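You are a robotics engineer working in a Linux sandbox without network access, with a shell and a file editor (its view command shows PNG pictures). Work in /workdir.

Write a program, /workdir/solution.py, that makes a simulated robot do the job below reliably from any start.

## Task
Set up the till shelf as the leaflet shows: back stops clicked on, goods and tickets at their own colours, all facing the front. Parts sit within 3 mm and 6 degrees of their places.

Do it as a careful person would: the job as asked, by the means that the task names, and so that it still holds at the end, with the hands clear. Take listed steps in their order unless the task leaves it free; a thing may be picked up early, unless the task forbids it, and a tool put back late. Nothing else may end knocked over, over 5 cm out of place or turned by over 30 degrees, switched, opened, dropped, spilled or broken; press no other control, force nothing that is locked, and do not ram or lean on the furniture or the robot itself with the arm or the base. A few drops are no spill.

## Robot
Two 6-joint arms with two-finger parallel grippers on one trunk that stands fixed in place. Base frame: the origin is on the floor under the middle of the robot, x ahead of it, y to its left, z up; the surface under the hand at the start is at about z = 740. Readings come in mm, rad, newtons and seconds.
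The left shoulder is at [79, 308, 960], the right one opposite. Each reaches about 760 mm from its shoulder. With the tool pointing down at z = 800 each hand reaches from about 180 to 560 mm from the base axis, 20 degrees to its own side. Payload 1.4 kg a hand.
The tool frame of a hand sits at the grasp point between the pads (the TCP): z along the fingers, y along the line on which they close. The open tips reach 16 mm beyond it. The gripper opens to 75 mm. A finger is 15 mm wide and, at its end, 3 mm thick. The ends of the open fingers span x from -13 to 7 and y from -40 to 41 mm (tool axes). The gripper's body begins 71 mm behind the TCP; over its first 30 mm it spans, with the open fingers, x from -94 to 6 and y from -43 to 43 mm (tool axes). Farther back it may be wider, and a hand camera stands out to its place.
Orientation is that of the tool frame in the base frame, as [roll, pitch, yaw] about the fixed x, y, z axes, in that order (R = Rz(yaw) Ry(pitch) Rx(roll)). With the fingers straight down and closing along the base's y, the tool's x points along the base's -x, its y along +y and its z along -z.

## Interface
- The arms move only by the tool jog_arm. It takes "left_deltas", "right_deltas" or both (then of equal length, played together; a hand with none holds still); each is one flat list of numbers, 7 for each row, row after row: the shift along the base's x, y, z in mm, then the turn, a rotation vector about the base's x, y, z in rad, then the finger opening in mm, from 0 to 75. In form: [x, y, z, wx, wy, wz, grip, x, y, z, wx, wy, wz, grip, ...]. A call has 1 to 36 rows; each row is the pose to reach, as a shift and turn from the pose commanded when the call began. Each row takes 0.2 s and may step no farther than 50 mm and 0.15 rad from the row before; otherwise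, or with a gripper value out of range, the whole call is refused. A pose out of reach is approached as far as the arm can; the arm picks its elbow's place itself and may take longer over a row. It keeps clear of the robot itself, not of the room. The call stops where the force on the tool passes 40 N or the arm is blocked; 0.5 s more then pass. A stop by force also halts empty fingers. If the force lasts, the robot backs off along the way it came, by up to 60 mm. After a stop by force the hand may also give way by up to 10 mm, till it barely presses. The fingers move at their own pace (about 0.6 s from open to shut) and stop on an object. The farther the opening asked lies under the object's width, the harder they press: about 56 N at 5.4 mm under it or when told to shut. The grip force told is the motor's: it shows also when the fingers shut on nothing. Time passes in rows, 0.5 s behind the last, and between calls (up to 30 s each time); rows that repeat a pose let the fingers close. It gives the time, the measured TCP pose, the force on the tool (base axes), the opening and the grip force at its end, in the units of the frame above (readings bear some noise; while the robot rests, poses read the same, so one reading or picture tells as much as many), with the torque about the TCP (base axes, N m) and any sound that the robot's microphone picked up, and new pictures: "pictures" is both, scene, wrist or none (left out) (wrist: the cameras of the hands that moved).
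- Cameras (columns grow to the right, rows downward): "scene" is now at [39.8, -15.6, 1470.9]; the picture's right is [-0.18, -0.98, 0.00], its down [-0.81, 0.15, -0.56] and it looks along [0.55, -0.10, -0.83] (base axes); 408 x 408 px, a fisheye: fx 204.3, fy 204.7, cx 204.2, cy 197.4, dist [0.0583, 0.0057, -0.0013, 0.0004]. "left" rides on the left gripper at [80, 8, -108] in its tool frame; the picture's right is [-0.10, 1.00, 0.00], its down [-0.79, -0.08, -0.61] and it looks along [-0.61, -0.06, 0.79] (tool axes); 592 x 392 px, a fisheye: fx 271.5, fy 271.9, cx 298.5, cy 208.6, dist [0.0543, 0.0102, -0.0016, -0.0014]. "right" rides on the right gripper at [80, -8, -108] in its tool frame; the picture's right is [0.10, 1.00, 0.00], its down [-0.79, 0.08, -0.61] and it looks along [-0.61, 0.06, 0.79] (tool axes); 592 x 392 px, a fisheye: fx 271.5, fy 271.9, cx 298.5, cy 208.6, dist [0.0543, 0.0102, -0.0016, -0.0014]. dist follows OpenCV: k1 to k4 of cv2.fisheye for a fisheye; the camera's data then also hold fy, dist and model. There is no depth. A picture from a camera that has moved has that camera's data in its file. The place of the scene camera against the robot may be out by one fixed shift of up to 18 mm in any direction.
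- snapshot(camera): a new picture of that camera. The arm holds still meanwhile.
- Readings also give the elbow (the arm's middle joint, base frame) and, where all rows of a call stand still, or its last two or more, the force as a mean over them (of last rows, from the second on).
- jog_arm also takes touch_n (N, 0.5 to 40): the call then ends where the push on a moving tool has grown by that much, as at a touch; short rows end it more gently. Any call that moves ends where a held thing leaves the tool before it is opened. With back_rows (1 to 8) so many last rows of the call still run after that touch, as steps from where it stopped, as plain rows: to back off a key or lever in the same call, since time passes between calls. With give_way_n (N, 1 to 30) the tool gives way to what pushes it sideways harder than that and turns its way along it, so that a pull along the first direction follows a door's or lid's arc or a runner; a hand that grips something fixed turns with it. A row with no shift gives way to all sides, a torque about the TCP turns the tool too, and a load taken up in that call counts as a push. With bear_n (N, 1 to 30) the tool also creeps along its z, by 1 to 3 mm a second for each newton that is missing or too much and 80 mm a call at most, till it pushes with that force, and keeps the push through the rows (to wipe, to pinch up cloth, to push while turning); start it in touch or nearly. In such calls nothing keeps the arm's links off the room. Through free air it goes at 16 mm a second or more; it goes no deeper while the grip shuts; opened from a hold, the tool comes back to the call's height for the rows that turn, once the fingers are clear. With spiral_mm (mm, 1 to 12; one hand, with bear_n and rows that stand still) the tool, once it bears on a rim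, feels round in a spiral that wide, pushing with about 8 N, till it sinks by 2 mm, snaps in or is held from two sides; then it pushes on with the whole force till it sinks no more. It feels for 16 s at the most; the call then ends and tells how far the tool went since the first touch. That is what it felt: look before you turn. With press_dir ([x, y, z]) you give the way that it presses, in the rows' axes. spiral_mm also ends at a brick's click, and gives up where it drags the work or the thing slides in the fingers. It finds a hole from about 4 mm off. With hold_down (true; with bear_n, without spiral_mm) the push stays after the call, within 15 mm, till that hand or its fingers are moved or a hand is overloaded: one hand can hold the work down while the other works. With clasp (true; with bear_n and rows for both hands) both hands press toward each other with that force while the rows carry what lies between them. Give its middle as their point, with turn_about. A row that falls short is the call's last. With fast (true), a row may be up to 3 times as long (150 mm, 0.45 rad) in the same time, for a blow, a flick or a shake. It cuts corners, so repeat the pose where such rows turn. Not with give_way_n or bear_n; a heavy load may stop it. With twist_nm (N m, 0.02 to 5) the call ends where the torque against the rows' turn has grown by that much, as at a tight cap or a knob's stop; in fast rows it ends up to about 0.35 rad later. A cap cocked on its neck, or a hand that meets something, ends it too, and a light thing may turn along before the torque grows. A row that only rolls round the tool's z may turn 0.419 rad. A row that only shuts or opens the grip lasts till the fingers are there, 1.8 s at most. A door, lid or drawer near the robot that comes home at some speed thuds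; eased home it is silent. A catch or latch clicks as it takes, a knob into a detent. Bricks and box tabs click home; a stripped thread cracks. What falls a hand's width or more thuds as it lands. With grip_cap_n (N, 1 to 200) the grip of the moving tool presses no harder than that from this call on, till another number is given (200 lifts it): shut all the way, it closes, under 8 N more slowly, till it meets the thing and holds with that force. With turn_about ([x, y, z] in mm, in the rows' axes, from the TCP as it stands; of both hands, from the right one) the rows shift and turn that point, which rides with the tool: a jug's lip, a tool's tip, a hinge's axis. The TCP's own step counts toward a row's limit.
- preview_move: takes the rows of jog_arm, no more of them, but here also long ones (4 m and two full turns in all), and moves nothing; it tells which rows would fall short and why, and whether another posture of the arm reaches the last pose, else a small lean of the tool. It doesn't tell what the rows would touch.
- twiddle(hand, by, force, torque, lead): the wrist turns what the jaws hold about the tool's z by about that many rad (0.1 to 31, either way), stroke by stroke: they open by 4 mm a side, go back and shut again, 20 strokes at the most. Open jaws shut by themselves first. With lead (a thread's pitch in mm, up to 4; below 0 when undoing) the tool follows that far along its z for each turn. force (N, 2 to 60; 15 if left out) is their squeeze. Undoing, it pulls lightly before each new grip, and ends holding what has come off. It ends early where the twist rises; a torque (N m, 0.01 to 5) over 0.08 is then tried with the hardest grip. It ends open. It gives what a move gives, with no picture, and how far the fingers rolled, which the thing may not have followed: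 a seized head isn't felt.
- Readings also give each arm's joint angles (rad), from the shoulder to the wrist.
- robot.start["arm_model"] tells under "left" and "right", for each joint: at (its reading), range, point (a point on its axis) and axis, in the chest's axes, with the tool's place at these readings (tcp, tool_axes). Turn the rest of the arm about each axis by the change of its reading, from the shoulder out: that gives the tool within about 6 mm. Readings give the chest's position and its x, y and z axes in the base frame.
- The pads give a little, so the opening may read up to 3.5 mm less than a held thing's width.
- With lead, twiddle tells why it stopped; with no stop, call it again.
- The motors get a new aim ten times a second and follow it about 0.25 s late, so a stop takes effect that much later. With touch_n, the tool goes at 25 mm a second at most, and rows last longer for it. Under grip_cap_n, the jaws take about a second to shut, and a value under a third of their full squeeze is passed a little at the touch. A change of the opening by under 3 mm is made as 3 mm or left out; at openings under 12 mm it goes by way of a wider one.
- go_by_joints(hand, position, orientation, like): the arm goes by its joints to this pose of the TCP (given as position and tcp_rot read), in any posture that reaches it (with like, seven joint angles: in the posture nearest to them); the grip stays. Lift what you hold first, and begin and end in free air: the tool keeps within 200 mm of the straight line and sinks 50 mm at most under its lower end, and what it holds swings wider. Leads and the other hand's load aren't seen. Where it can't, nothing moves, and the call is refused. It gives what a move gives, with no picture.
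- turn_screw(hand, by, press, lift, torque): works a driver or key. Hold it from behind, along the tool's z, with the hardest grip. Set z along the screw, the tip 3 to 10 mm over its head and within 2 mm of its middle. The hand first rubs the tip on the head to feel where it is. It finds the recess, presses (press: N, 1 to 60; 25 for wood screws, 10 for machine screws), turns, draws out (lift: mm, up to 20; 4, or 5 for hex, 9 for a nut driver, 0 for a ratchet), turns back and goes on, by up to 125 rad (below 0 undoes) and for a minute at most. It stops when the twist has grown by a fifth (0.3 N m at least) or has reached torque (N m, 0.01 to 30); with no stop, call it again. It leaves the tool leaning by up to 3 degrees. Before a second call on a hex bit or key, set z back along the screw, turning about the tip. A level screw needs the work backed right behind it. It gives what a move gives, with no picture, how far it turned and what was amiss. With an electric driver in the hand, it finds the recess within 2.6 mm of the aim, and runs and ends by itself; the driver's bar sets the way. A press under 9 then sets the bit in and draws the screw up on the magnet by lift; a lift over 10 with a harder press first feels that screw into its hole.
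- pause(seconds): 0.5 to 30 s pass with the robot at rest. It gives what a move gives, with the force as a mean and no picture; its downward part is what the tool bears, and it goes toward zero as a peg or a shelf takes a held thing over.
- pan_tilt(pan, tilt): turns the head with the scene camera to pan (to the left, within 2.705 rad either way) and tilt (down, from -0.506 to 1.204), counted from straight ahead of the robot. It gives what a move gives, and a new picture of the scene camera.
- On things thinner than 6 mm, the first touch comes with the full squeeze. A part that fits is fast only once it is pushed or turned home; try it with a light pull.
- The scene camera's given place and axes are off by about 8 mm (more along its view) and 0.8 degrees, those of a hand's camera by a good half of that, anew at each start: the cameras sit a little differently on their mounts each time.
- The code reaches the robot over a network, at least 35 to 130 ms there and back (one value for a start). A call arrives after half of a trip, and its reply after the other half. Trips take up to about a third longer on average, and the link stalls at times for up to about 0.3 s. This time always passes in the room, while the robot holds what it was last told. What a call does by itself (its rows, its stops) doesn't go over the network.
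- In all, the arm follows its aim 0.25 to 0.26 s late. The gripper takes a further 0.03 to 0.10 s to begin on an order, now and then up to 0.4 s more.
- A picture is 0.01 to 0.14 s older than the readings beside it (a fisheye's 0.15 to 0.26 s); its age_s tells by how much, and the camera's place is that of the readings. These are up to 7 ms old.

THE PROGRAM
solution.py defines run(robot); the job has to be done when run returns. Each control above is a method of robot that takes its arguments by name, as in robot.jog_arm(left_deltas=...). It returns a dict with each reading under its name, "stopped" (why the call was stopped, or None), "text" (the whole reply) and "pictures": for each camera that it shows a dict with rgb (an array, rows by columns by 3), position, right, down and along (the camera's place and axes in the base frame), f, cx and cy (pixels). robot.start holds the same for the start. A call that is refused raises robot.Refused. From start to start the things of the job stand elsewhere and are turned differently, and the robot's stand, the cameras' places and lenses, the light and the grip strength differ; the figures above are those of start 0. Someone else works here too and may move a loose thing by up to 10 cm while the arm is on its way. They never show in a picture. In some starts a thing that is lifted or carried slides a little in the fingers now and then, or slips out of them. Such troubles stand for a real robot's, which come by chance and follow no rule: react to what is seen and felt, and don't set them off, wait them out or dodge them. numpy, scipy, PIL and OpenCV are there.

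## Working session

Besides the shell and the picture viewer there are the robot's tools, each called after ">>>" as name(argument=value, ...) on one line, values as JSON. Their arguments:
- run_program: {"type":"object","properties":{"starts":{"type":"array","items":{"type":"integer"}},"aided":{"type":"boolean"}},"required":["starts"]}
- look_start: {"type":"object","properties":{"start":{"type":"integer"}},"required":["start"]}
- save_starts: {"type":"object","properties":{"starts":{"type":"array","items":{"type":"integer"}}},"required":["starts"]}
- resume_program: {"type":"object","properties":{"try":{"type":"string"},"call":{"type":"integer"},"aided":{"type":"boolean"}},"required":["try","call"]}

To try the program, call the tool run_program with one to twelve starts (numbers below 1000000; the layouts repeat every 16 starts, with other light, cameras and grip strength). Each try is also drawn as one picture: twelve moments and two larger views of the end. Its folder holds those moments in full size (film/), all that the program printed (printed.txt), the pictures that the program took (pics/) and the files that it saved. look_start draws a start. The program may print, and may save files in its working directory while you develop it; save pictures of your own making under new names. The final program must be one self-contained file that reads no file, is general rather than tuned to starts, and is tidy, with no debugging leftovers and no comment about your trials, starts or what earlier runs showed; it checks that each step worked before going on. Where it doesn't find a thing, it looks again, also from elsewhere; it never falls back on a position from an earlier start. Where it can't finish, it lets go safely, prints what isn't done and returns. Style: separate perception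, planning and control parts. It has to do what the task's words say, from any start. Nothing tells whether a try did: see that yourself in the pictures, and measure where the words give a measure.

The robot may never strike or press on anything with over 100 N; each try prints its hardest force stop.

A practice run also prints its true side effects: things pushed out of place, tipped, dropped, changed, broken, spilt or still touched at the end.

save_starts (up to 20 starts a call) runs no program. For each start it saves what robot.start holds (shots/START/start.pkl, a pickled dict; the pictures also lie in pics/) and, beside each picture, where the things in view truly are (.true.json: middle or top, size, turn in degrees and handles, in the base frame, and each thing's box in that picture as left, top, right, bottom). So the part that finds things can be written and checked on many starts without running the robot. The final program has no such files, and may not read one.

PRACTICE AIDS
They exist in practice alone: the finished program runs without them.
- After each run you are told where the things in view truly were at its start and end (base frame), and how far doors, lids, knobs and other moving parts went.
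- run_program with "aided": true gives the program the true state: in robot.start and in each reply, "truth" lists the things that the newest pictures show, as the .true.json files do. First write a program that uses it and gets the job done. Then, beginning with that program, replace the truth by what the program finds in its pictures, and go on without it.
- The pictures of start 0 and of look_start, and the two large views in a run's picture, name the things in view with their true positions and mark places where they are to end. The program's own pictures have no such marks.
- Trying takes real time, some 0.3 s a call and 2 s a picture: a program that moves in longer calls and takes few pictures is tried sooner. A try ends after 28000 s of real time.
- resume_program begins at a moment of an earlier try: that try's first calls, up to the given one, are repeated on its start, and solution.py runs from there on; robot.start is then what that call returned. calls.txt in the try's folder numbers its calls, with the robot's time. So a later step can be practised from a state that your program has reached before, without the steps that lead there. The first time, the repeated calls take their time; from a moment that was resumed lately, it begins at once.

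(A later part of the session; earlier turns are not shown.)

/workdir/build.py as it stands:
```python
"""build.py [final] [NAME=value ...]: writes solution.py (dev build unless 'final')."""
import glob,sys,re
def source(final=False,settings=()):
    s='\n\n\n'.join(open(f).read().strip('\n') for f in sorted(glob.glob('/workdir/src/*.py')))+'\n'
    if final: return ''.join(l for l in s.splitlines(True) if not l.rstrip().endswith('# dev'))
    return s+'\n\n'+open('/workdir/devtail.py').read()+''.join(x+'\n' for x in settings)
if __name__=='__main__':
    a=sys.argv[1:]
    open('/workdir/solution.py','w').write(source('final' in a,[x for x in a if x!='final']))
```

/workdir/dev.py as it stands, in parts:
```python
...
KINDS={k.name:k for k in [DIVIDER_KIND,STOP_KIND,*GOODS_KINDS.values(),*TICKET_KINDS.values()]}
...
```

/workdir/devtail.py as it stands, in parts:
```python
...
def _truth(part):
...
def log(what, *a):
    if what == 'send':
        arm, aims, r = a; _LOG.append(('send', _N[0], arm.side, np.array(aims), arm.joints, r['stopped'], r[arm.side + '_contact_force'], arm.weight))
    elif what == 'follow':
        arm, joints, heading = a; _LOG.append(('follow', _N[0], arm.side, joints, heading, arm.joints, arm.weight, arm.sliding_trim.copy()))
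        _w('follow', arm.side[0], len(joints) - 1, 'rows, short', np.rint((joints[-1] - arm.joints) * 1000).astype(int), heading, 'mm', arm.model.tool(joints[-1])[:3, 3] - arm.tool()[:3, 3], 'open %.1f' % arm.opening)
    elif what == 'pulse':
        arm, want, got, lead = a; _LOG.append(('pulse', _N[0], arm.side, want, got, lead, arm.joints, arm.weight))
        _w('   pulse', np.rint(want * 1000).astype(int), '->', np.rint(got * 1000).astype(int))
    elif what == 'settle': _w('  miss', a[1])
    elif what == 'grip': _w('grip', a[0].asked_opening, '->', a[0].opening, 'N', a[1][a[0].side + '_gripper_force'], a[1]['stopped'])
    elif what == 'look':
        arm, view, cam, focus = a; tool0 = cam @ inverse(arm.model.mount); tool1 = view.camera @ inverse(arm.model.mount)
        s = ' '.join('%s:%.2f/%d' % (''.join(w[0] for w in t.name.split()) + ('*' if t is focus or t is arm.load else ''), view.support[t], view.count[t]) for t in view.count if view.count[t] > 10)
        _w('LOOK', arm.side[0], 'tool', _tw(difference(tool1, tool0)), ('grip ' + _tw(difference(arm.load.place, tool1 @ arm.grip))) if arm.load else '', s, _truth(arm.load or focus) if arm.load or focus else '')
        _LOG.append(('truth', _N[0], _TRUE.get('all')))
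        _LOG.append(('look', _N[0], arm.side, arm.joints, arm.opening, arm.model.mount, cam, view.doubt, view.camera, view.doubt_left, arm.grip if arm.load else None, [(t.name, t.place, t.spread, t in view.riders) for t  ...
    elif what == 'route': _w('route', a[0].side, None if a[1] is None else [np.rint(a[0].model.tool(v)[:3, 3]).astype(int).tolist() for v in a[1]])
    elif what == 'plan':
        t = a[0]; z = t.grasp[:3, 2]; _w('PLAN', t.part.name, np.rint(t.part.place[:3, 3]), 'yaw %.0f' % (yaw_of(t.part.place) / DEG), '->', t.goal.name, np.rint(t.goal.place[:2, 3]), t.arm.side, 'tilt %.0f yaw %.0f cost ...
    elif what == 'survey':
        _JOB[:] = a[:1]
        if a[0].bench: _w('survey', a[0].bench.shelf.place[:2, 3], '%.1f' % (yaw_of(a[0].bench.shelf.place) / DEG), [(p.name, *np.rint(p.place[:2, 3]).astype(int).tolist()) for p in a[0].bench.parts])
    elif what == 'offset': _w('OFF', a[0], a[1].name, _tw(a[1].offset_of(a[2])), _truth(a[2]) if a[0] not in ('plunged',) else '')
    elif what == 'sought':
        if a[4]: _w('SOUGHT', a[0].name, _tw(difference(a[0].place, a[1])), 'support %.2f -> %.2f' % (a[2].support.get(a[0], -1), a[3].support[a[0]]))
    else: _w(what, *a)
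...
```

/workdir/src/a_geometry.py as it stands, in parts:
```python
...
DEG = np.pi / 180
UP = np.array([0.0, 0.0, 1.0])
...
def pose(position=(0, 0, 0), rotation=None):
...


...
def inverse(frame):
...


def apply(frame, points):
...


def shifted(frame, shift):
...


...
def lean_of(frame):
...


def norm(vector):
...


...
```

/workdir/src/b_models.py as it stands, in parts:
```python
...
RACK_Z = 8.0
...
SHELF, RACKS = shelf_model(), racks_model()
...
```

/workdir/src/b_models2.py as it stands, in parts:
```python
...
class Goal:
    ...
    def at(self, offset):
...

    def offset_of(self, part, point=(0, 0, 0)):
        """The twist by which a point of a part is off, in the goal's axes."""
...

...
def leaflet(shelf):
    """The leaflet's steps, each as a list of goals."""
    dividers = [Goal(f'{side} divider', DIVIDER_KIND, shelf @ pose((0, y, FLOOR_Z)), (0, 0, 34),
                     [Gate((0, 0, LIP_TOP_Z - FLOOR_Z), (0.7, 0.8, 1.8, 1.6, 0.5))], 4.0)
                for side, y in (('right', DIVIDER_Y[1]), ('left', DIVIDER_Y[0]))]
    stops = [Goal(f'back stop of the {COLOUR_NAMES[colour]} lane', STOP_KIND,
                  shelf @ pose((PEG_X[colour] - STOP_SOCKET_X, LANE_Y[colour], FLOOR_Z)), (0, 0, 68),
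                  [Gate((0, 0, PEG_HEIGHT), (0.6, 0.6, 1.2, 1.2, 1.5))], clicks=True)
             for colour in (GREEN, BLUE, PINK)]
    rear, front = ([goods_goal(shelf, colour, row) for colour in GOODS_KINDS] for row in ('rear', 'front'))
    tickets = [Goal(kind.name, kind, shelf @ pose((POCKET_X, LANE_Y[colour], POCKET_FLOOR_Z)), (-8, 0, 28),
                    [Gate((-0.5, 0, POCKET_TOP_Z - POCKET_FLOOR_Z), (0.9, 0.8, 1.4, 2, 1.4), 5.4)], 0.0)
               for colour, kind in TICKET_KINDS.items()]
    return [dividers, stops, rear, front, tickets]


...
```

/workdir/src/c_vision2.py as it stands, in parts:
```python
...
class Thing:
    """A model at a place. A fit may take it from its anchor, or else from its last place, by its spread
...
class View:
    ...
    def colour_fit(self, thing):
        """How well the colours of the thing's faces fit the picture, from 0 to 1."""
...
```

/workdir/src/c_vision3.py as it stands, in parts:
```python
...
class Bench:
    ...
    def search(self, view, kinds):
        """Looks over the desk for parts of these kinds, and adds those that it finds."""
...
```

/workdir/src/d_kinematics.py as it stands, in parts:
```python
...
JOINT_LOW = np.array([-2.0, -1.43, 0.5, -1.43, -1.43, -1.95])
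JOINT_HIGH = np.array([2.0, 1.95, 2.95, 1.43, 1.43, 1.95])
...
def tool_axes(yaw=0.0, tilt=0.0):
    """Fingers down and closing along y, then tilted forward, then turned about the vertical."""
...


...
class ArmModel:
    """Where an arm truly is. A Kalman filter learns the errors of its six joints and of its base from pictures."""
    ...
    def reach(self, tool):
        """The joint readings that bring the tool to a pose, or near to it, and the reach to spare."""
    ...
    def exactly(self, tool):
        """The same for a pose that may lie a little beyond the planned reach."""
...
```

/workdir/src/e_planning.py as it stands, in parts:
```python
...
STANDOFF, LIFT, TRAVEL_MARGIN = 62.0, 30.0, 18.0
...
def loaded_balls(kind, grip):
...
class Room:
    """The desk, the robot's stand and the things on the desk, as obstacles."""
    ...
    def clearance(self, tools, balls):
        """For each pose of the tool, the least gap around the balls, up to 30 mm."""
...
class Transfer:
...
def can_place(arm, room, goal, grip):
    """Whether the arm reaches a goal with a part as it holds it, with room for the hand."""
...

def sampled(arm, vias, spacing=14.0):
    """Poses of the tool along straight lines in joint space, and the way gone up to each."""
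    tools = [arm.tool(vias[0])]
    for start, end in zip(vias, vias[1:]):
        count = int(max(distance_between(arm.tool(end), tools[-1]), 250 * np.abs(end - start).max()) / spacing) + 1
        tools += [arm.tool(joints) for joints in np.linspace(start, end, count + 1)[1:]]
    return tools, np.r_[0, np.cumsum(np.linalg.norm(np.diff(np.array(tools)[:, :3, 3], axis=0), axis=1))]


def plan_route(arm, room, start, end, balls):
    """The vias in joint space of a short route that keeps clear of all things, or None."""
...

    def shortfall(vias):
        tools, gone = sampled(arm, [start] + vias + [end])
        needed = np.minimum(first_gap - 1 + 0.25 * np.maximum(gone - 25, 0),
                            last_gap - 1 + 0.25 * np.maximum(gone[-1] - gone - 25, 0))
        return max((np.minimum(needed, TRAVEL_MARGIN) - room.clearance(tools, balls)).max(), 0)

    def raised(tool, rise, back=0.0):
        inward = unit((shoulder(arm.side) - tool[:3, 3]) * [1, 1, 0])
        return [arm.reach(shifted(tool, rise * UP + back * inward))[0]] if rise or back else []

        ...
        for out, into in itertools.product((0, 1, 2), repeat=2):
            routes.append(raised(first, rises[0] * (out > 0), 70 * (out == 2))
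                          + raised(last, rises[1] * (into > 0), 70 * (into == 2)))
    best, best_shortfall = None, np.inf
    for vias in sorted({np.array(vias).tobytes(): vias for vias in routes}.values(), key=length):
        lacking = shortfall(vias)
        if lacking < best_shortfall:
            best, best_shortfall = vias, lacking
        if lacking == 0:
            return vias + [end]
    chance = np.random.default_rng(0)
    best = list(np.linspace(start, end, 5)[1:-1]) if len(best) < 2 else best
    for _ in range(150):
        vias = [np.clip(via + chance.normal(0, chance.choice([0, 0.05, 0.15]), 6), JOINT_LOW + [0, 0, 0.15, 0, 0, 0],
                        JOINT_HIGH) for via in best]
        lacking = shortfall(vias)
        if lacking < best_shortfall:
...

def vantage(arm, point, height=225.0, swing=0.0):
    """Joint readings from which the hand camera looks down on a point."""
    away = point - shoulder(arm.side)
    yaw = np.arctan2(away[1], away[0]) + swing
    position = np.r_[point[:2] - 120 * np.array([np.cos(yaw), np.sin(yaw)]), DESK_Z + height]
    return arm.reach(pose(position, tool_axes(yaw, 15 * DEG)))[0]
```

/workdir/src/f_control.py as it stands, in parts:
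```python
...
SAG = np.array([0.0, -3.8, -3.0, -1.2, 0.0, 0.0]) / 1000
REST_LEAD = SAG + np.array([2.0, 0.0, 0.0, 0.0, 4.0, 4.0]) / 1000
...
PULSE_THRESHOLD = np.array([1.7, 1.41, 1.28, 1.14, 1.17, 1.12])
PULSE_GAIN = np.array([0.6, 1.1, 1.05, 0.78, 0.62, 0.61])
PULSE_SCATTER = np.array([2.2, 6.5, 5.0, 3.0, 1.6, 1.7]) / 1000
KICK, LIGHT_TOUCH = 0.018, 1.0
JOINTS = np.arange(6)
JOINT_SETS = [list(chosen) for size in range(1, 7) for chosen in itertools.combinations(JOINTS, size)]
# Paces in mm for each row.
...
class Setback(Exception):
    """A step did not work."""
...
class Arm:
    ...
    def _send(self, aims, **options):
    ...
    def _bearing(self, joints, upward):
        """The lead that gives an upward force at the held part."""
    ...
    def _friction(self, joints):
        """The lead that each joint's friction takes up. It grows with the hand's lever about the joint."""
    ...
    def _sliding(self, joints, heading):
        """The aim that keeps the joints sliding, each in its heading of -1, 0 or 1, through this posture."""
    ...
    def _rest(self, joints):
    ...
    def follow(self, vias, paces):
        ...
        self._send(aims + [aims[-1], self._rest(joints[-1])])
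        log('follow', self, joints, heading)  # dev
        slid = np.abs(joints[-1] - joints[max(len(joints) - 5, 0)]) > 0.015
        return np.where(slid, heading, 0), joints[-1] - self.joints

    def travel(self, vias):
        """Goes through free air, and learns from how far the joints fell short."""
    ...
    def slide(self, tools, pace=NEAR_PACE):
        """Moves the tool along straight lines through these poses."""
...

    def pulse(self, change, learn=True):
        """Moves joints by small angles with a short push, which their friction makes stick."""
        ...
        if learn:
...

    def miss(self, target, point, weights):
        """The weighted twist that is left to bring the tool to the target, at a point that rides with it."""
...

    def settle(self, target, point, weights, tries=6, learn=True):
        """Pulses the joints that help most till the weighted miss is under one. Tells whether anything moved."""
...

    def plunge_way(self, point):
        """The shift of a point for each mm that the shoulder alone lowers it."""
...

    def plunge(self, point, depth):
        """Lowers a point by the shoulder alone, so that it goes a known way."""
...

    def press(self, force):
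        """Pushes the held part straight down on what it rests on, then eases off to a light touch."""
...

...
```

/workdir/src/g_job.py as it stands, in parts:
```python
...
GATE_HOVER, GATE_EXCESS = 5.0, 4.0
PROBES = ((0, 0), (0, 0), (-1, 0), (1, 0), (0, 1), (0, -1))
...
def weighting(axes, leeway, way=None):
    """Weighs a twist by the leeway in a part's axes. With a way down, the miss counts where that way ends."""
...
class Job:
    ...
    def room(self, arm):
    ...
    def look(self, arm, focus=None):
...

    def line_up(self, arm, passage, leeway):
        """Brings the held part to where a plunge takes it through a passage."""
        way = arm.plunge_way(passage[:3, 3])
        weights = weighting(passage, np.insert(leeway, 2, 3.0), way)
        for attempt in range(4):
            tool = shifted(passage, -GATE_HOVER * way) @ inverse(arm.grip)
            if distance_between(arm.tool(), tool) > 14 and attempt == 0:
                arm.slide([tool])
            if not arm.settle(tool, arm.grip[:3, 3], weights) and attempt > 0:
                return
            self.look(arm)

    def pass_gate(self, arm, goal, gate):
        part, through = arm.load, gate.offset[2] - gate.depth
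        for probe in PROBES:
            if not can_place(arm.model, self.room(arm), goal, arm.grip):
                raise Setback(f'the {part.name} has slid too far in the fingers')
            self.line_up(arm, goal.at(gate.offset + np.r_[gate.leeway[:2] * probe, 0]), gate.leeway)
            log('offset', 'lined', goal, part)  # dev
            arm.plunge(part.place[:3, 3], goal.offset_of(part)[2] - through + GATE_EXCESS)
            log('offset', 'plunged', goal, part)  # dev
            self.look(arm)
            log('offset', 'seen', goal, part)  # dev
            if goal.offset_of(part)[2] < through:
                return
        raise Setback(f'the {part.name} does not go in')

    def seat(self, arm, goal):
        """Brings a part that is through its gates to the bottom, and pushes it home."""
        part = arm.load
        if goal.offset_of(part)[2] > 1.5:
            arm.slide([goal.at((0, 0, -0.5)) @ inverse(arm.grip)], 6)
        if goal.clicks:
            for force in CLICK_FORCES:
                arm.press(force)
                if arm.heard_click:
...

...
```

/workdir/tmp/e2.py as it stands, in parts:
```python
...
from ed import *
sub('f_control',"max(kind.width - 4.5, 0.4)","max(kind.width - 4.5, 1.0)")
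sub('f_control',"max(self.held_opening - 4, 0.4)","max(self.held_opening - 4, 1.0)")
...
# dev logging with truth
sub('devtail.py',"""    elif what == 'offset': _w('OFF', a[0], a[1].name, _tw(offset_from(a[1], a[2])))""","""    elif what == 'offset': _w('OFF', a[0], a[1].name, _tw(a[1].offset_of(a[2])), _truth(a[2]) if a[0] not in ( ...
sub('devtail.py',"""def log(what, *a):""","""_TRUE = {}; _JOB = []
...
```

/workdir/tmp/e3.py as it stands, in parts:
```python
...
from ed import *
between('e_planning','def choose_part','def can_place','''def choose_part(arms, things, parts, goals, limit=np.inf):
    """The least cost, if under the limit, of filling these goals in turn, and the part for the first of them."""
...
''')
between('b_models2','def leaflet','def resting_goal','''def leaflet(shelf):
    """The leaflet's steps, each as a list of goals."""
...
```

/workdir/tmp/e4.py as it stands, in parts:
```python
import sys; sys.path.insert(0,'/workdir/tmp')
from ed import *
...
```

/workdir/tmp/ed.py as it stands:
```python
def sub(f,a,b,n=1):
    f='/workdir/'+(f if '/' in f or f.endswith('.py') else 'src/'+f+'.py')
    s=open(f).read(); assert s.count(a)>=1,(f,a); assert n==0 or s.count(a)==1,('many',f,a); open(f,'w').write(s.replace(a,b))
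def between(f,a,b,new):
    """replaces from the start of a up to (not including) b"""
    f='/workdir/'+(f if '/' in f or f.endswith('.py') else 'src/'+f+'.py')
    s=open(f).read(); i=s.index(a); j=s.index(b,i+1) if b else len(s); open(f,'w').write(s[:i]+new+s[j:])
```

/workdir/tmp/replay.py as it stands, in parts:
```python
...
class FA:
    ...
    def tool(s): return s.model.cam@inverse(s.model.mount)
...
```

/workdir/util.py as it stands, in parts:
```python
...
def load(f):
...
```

```bash
cd /workdir && cat > tmp/t15.py <<'EOF'
import sys; sys.path.insert(0,'/workdir')
from dev import *
L=pickle.load(open('runs/020_start21/log.pkl','rb'))
e=[e for e in L if e[0]=='look' and e[1]==159][0]
_,n,side,q,op,mount,cam0,doubt,cam,left,grip,things,w=e
T=[Thing(nm,KINDS[nm].model if nm in KINDS else {'shelf':SHELF,'racks':RACKS}[nm],pl) for nm,pl,sp,r in things if not r]
arm=ArmModel('left',mount); room=Room(T,arm); kind=KINDS['pink ticket']; balls=loaded_balls(kind,grip)
sh=T[0].place; g=[g for g in leaflet(sh)[4] if g.kind is kind][0]
grasp=pose(kind.hold,tool_axes(0,38*DEG))@pose(-kind.pad); balls=loaded_balls(kind,inverse(grasp))
a=arm.reach(shifted(sh@pose((45,275,RACK_Z))@grasp,30*UP))[0]; b=arm.reach(g.at(g.hover)@grasp)[0]
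print(room.clearance([arm.tool(a),arm.tool(b)],balls))
t0=time.time(); v=plan_route(arm,room,a,b,balls); print(time.time()-t0,[arm.tool(x)[:3,3] for x in v] if v else None)
for h in (40,70,100):
    vias=[a]+[arm.reach(shifted(arm.tool(x),h*UP))[0] for x in (a,b)]+[b]
    tools,gone=sampled(arm,vias,7); print(h,np.rint(room.clearance(tools,balls)).astype(int))
EOF
python tmp/t15.py
```

```text
[19.7 10.1]
0.12255716323852539 [array([481.0, 563.1, 886.6]), array([395.1, 402.1, 886.6]), array([395.1, 402.1, 813.3])]
40 [20 26 30 30 30 30 30 30 30 30 30 30 29 27 26 25 26 26 27 28 28 29 29 29 30 30 30 30 30 30 30 30 30 30 29 26 24 22 22 21 20 19 19 18 17 16 15 13 12 12 14 17 15 12 11 11
 11 10 10]
70 [20 26 30 30 30 30 30 30 30 30 30 30 30 30 30 30 30 30 30 30 30 30 30 30 30 30 30 30 30 30 30 30 30 30 30 30 30 30 30 30 30 30 30 30 30 30 30 30 30 30 30 30 30 30 30 30
 30 30 29 24 19 15 13 10 10 10 11  9 10]
100 [20 26 30 30 30 30 30 30 30 30 30 30 30 30 30 30 30 30 30 30 30 30 30 30 30 30 30 30 30 30 30 30 30 30 30 30 30 30 30 30 30 30 30 30 30 30 30 30 30 30 30 30 30 30 30 30
 30 30 30 30 30 30 30 30 30 30 30 30 27 22 16 12 10  8  8  9 10  9 10]
```

```bash
cd /workdir && cat > tmp/t15.py <<'EOF'
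import sys; sys.path.insert(0,'/workdir')
from dev import *
L=pickle.load(open('runs/020_start21/log.pkl','rb'))
e=[e for e in L if e[0]=='look' and e[1]==155][0]; e2=[e for e in L if e[0]=='look' and e[1]==159][0]
_,n,side,q,op,mount,cam0,doubt,cam,left,grip,things,w=e; grip=e2[10]
T=[Thing(nm,KINDS[nm].model if nm in KINDS else {'shelf':SHELF,'racks':RACKS}[nm],pl) for nm,pl,sp,r in things if not r and nm!='pink ticket']
for t in T: print(t.name,t.place[:3,3],lean_of(t.place)/DEG)
arm=ArmModel('left',mount); arm.errors[6:]=cam[:3,3]-(arm.tool(q)@mount)[:3,3]; print(arm.errors); room=Room(T,arm); kind=KINDS['pink ticket']; balls=loaded_balls(kind,grip)
sh=T[0].place; g=[g for g in leaflet(sh)[4] if g.kind is kind][0]
a=[e for e in L if e[0]=='follow' and e[1]==157][0][5]; b=arm.reach(g.at(g.hover)@inverse(grip))[0]
print(arm.tool(a)[:3,3],arm.tool(b)[:3,3],room.clearance([arm.tool(a),arm.tool(b)],balls))
t0=time.time(); v=plan_route(arm,room,a,b,balls); print(time.time()-t0,[arm.tool(x)[:3,3] for x in v] if v else None)
for h in (0,70):
    vias=[a]+[arm.reach(shifted(arm.tool(x),h*UP))[0] for x in (a,b)]+[b]
    tools,gone=sampled(arm,vias,7); print(h,np.rint(room.clearance(tools,balls)).astype(int))
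EOF
python tmp/t15.py
```

```text
shelf [506.1 325.2 740.0] 1.5438909500480757e-05
racks [506.1 325.2 740.0] 1.5438909500480757e-05
divider [505.7 482.0 747.9] 0.4183582330794507
divider [505.8 527.9 748.0] 0.12460864552853239
blue ticket [431.0 600.2 748.0] 1.5438909500480757e-05
pink bottle [506.4 168.6 739.9] 0.0017813612206039968
blue box [670.9 255.8 739.9] 0.0008459397643945531
back stop [660.9 669.1 740.0] 0.0004691569698313109
back stop [623.2 583.0 740.0] 0.00047040138728698575
[ 0.0  0.0  0.0  0.0  0.0  0.0 13.8 15.0 -3.2]
[540.0 598.1 812.2] [394.2 402.1 812.0] [16.2 11.1]
0.2962958812713623 [array([ 327.3,  381.6, 1006.8]), array([394.2, 402.1, 812.0])]
0 [16 16 17 19 20 19 14  9  4 -1 -1 -1  0  1  1 -1 -1 -1  0  0 -1 -1  0  1  1 -1 -1  1 -1 -1 -1  0  0 -1 -1  1 -1 -1  3  6 11 11]
70 [16 22 29 30 30 30 30 30 30 30 30 30 30 30 30 30 30 30 30 30 30 30 30 30 30 30 30 30 30 30 30 30 30 30 30 30 30 30 30 30 30 30 30 30 30 30 30 30 30 30 30 30 30 25 20 16
 13 11 10 10 10 10 10 11]
```

```bash
cd /workdir && cat > tmp/e1.py <<'EOF'
import sys; sys.path.insert(0,'/workdir/tmp')
from ed import *
# routes
sub('e_planning',"def sampled(arm, vias, spacing=14.0):","def sampled(arm, vias, spacing=11.0):")
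between('e_planning',"    def shortfall(vias):","    def raised(","""    def shortfall(vias):
        tools, gone = sampled(arm, [start] + vias + [end])
        needed = np.minimum(np.minimum(first_gap + 0.25 * np.maximum(gone - 25, 0),
                                       last_gap + 0.25 * np.maximum(gone[-1] - gone - 25, 0)) - 1, TRAVEL_MARGIN)
        gaps = room.clearance(tools, balls)
        return (needed - gaps + 3 * np.maximum(np.minimum(needed, 2) - gaps, 0)).max()

""")
between('e_planning',"        if lacking == 0:","def vantage","""        if lacking < 0.5:
            return vias + [end]
    chance = np.random.default_rng(0)
    for _ in range(150):
        vias = [np.clip(via + chance.normal(0, chance.choice([0, 0.05, 0.15]), 6), JOINT_LOW + [0, 0, 0.15, 0, 0, 0],
                        JOINT_HIGH) for via in (best if len(best) > 1 else np.linspace(start, end, 5)[1:-1])]
        lacking = shortfall(vias)
        if lacking < best_shortfall:
            best, best_shortfall = vias, lacking
        if best_shortfall < 1.5:
            break
    return best + [end] if best_shortfall < 7 else None


""")
# control
sub('f_control',"""        log('follow', self, joints, heading)  # dev
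""","""        log('follow', self, joints, heading)  # dev
        if norm(self.model.tool(joints[-1])[:3, 3] - self.tool()[:3, 3]) > 25:
            self._send([self._rest(self.joints)], fast=True)
            raise Setback(f'the {self.side} arm is held up')
""")
between('f_control',"    def pulse(self","    def miss(",'''    def pulse(self, change):
        """Moves joints by small angles with a short push, which their friction makes stick."""
        before, way = self.joints, (change > 0).astype(int)
        lead = SAG + np.sign(change) * PULSE_THRESHOLD * self._friction(before) + self.pulse_trim[way, JOINTS]
        lead = np.where(change == 0, REST_LEAD, lead + change / PULSE_GAIN)
        aim = before + lead + self._bearing(before, self.weight)
        self._send([aim, aim, self._rest(before + change)], fast=True)
        log('pulse', self, change, self.joints - before, lead)  # dev
        if np.abs(change).max() < 0.05:
            short = np.clip((before + change - self.joints) / PULSE_GAIN, -0.01, 0.01)
            self.pulse_trim[way, JOINTS] += 0.3 * short * (change != 0)
            self.pulse_trim = np.clip(self.pulse_trim, -0.012, 0.012)

''')
between('f_control',"    def settle(self","    def plunge_way(",'''    def settle(self, target, point, weights, tries=6):
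        """Pulses the joints that help most till the weighted miss is under one. Tells whether anything moved."""
        for attempt in range(tries):
            miss = self.miss(target, point, weights)
            log('settle', self, miss)  # dev
            if np.abs(miss).max() < 1:
                return attempt > 0
            rates = weights @ self.model.rates(self.joints, apply(self.tool(), point))
            sway, options = np.sum(rates ** 2, 0), []
            for chosen in JOINT_SETS:
                columns, change = rates[:, chosen], np.zeros(6)
                change[chosen] = np.linalg.solve(columns.T @ columns + np.diag(0.04 * sway[chosen]), columns.T @ miss)
                scatter = sway[chosen] @ (PULSE_SCATTER[chosen] ** 2 + 0.04 * change[chosen] ** 2)
                options.append((np.sum((miss - rates @ change) ** 2) + 0.5 * scatter, change))
            left, change = min(options, key=lambda option: option[0])
            if left > miss @ miss:
                return attempt > 0
            self.pulse(change)
        return True

''')
between('f_control',"    def plunge(self","    def press(",'''    def plunge(self, point, depth, shake=False):
        """Lowers a point by the shoulder alone, so that it goes a known way. A shaking wrist helps it past a rim."""
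        shoulder_only = np.eye(6)[1] * np.sign(depth)
        end = self.joints + shoulder_only * abs(depth / self.model.rates(self.joints, point)[2, 1])
        aim = self._sliding(end, shoulder_only)
        swings = shake * SHAKE * (1.25 * self._friction(self.joints) + 0.01)
        before = self.joints  # dev
        self._send([aim + KICK * shoulder_only] + list(aim + KICK / 2 * shoulder_only + swings) * shake + [aim, aim],
                   fast=True)
        log('pulse', self, end - before, self.joints - before, aim - before)  # dev

''')
sub('f_control',"        swings = shake * SHAKE *","        swings = SHAKE *")
sub('f_control',"KICK, LIGHT_TOUCH = 0.018, 1.0\n","KICK, LIGHT_TOUCH = 0.018, 1.0\nSHAKE = np.array([(0, 0, 0, 1, 0, 0), (0, 0, 0, 0, 1, 0), (0, 0, 0, -1, 0, 0), (0, 0, 0, 0, -1, 0)] * 2)\n")
# job
between('g_job',"    def line_up(","    def seat(",'''    def line_up(self, arm, passage, leeway):
        """Brings the held part to where a plunge takes it through a passage."""
        way = arm.plunge_way(passage[:3, 3])
        weights = weighting(passage, np.insert(leeway, 2, 3.0), way)
        for attempt in range(4):
            tool = shifted(passage, -GATE_HOVER * way) @ inverse(arm.grip)
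            if np.abs(arm.model.exactly(tool) - arm.joints).max() > 0.06:
                arm.slide([tool])
            if not arm.settle(tool, arm.grip[:3, 3], weights) and attempt > 0:
                return
            self.look(arm)

    def pass_gate(self, arm, goal, gate):
        part, through = arm.load, gate.offset[2] - gate.depth
        for probe in PROBES:
            if not can_place(arm.model, self.room(arm), goal, arm.grip):
                raise Setback(f'the {part.name} has slid too far in the fingers')
            self.line_up(arm, goal.at(gate.offset + np.r_[gate.leeway[:2] * probe, 0]), gate.leeway)
            log('offset', 'lined', goal, part)  # dev
            for shake in (False, True, True):
                arm.plunge(part.place[:3, 3], goal.offset_of(part)[2] - through + GATE_EXCESS, shake)
                log('offset', 'plunged', goal, part)  # dev
                self.look(arm)
                log('offset', 'seen', goal, part)  # dev
                offset = goal.offset_of(part)
                aside = np.abs(offset[:2] - gate.offset[:2]) - gate.leeway[:2]
                if offset[2] < through and gate is goal.gates[-1] and aside.max() > 2:
                    raise Setback(f'the {part.name} has gone down beside its place')
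                if offset[2] < through:
                    return
                if aside.max() > 1.2:
                    break
        raise Setback(f'the {part.name} does not go in')

''')
sub('b_models2',"(0.9, 0.8, 1.4, 2, 1.4), 5.4)]","(0.9, 0.8, 1.4, 2, 1.4), 5.9)]")
sub('devtail.py',"_truth(arm.load or focus) if arm.load or focus else '')","'col %.2f ' % view.colour_fit(arm.load or focus) + _truth(arm.load or focus) if (arm.load or focus) in view.things else '')")
EOF
python tmp/e1.py && sed -n 65,70p src/a_geometry.py && grep -h "follow" runs/018_start*/log.txt | python -c "
import sys,re,numpy as np
v=[np.linalg.norm([float(x) for x in re.search(r'mm \[(.*?)\]',l)[1].split()]) for l in sys.stdin]
print(len(v),np.percentile(v,[50,90,99,100]), sorted(v)[-6:])" && timeout 500 python tmp/t14.py 0 5 9 14
```

```text
def distance_between(frame, reference):
    """The way from one pose to another in mm, where a turn counts as its arc at 300 mm."""
    twist = difference(frame, reference)
    return max(norm(twist[:3]), 300 * norm(twist[3:]))


303 [ 2.27156334  4.74062195 10.20974954 23.58007634] [np.float64(9.211948762341223), np.float64(10.183319694480774), np.float64(10.21028892833107), np.float64(10.473299384625648), np.float64(12.045331045679069), np.float64(23.580076335754303)]
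0 L40/9 L30/5 >L20/78 R25/22 L45/32 L40/19 R40/17 R20/6 R40/7 R25/7 R20/5 R35/4 L38/26 L38/20 L38/20 19s
5 L20/3 L20/3 L20/16 L35/18 >L50/94 L20/16 L25/8 L20/5 L55/23 L45/14 L20/5 L20/1 L38/21 L38/21 L38/21 18s
9 L40/9 L30/5 >L20/78 R25/22 L40/28 >L50/89 L40/19 R55/31 R20/6 R55/25 R25/7 R20/5 R35/4 L38/26 L38/20 L38/20 27s
14 R35/6 R45/11 >L20/78 R20/22 >L20/78 R25/22 L45/30 R55/42 R20/5 R50/13 R20/7 R20/5 R30/3 L38/26 L48/27 L38/20 26s
```

```bash
cd /workdir && python build.py && python -c "import solution"
```

```text
(no output)
```

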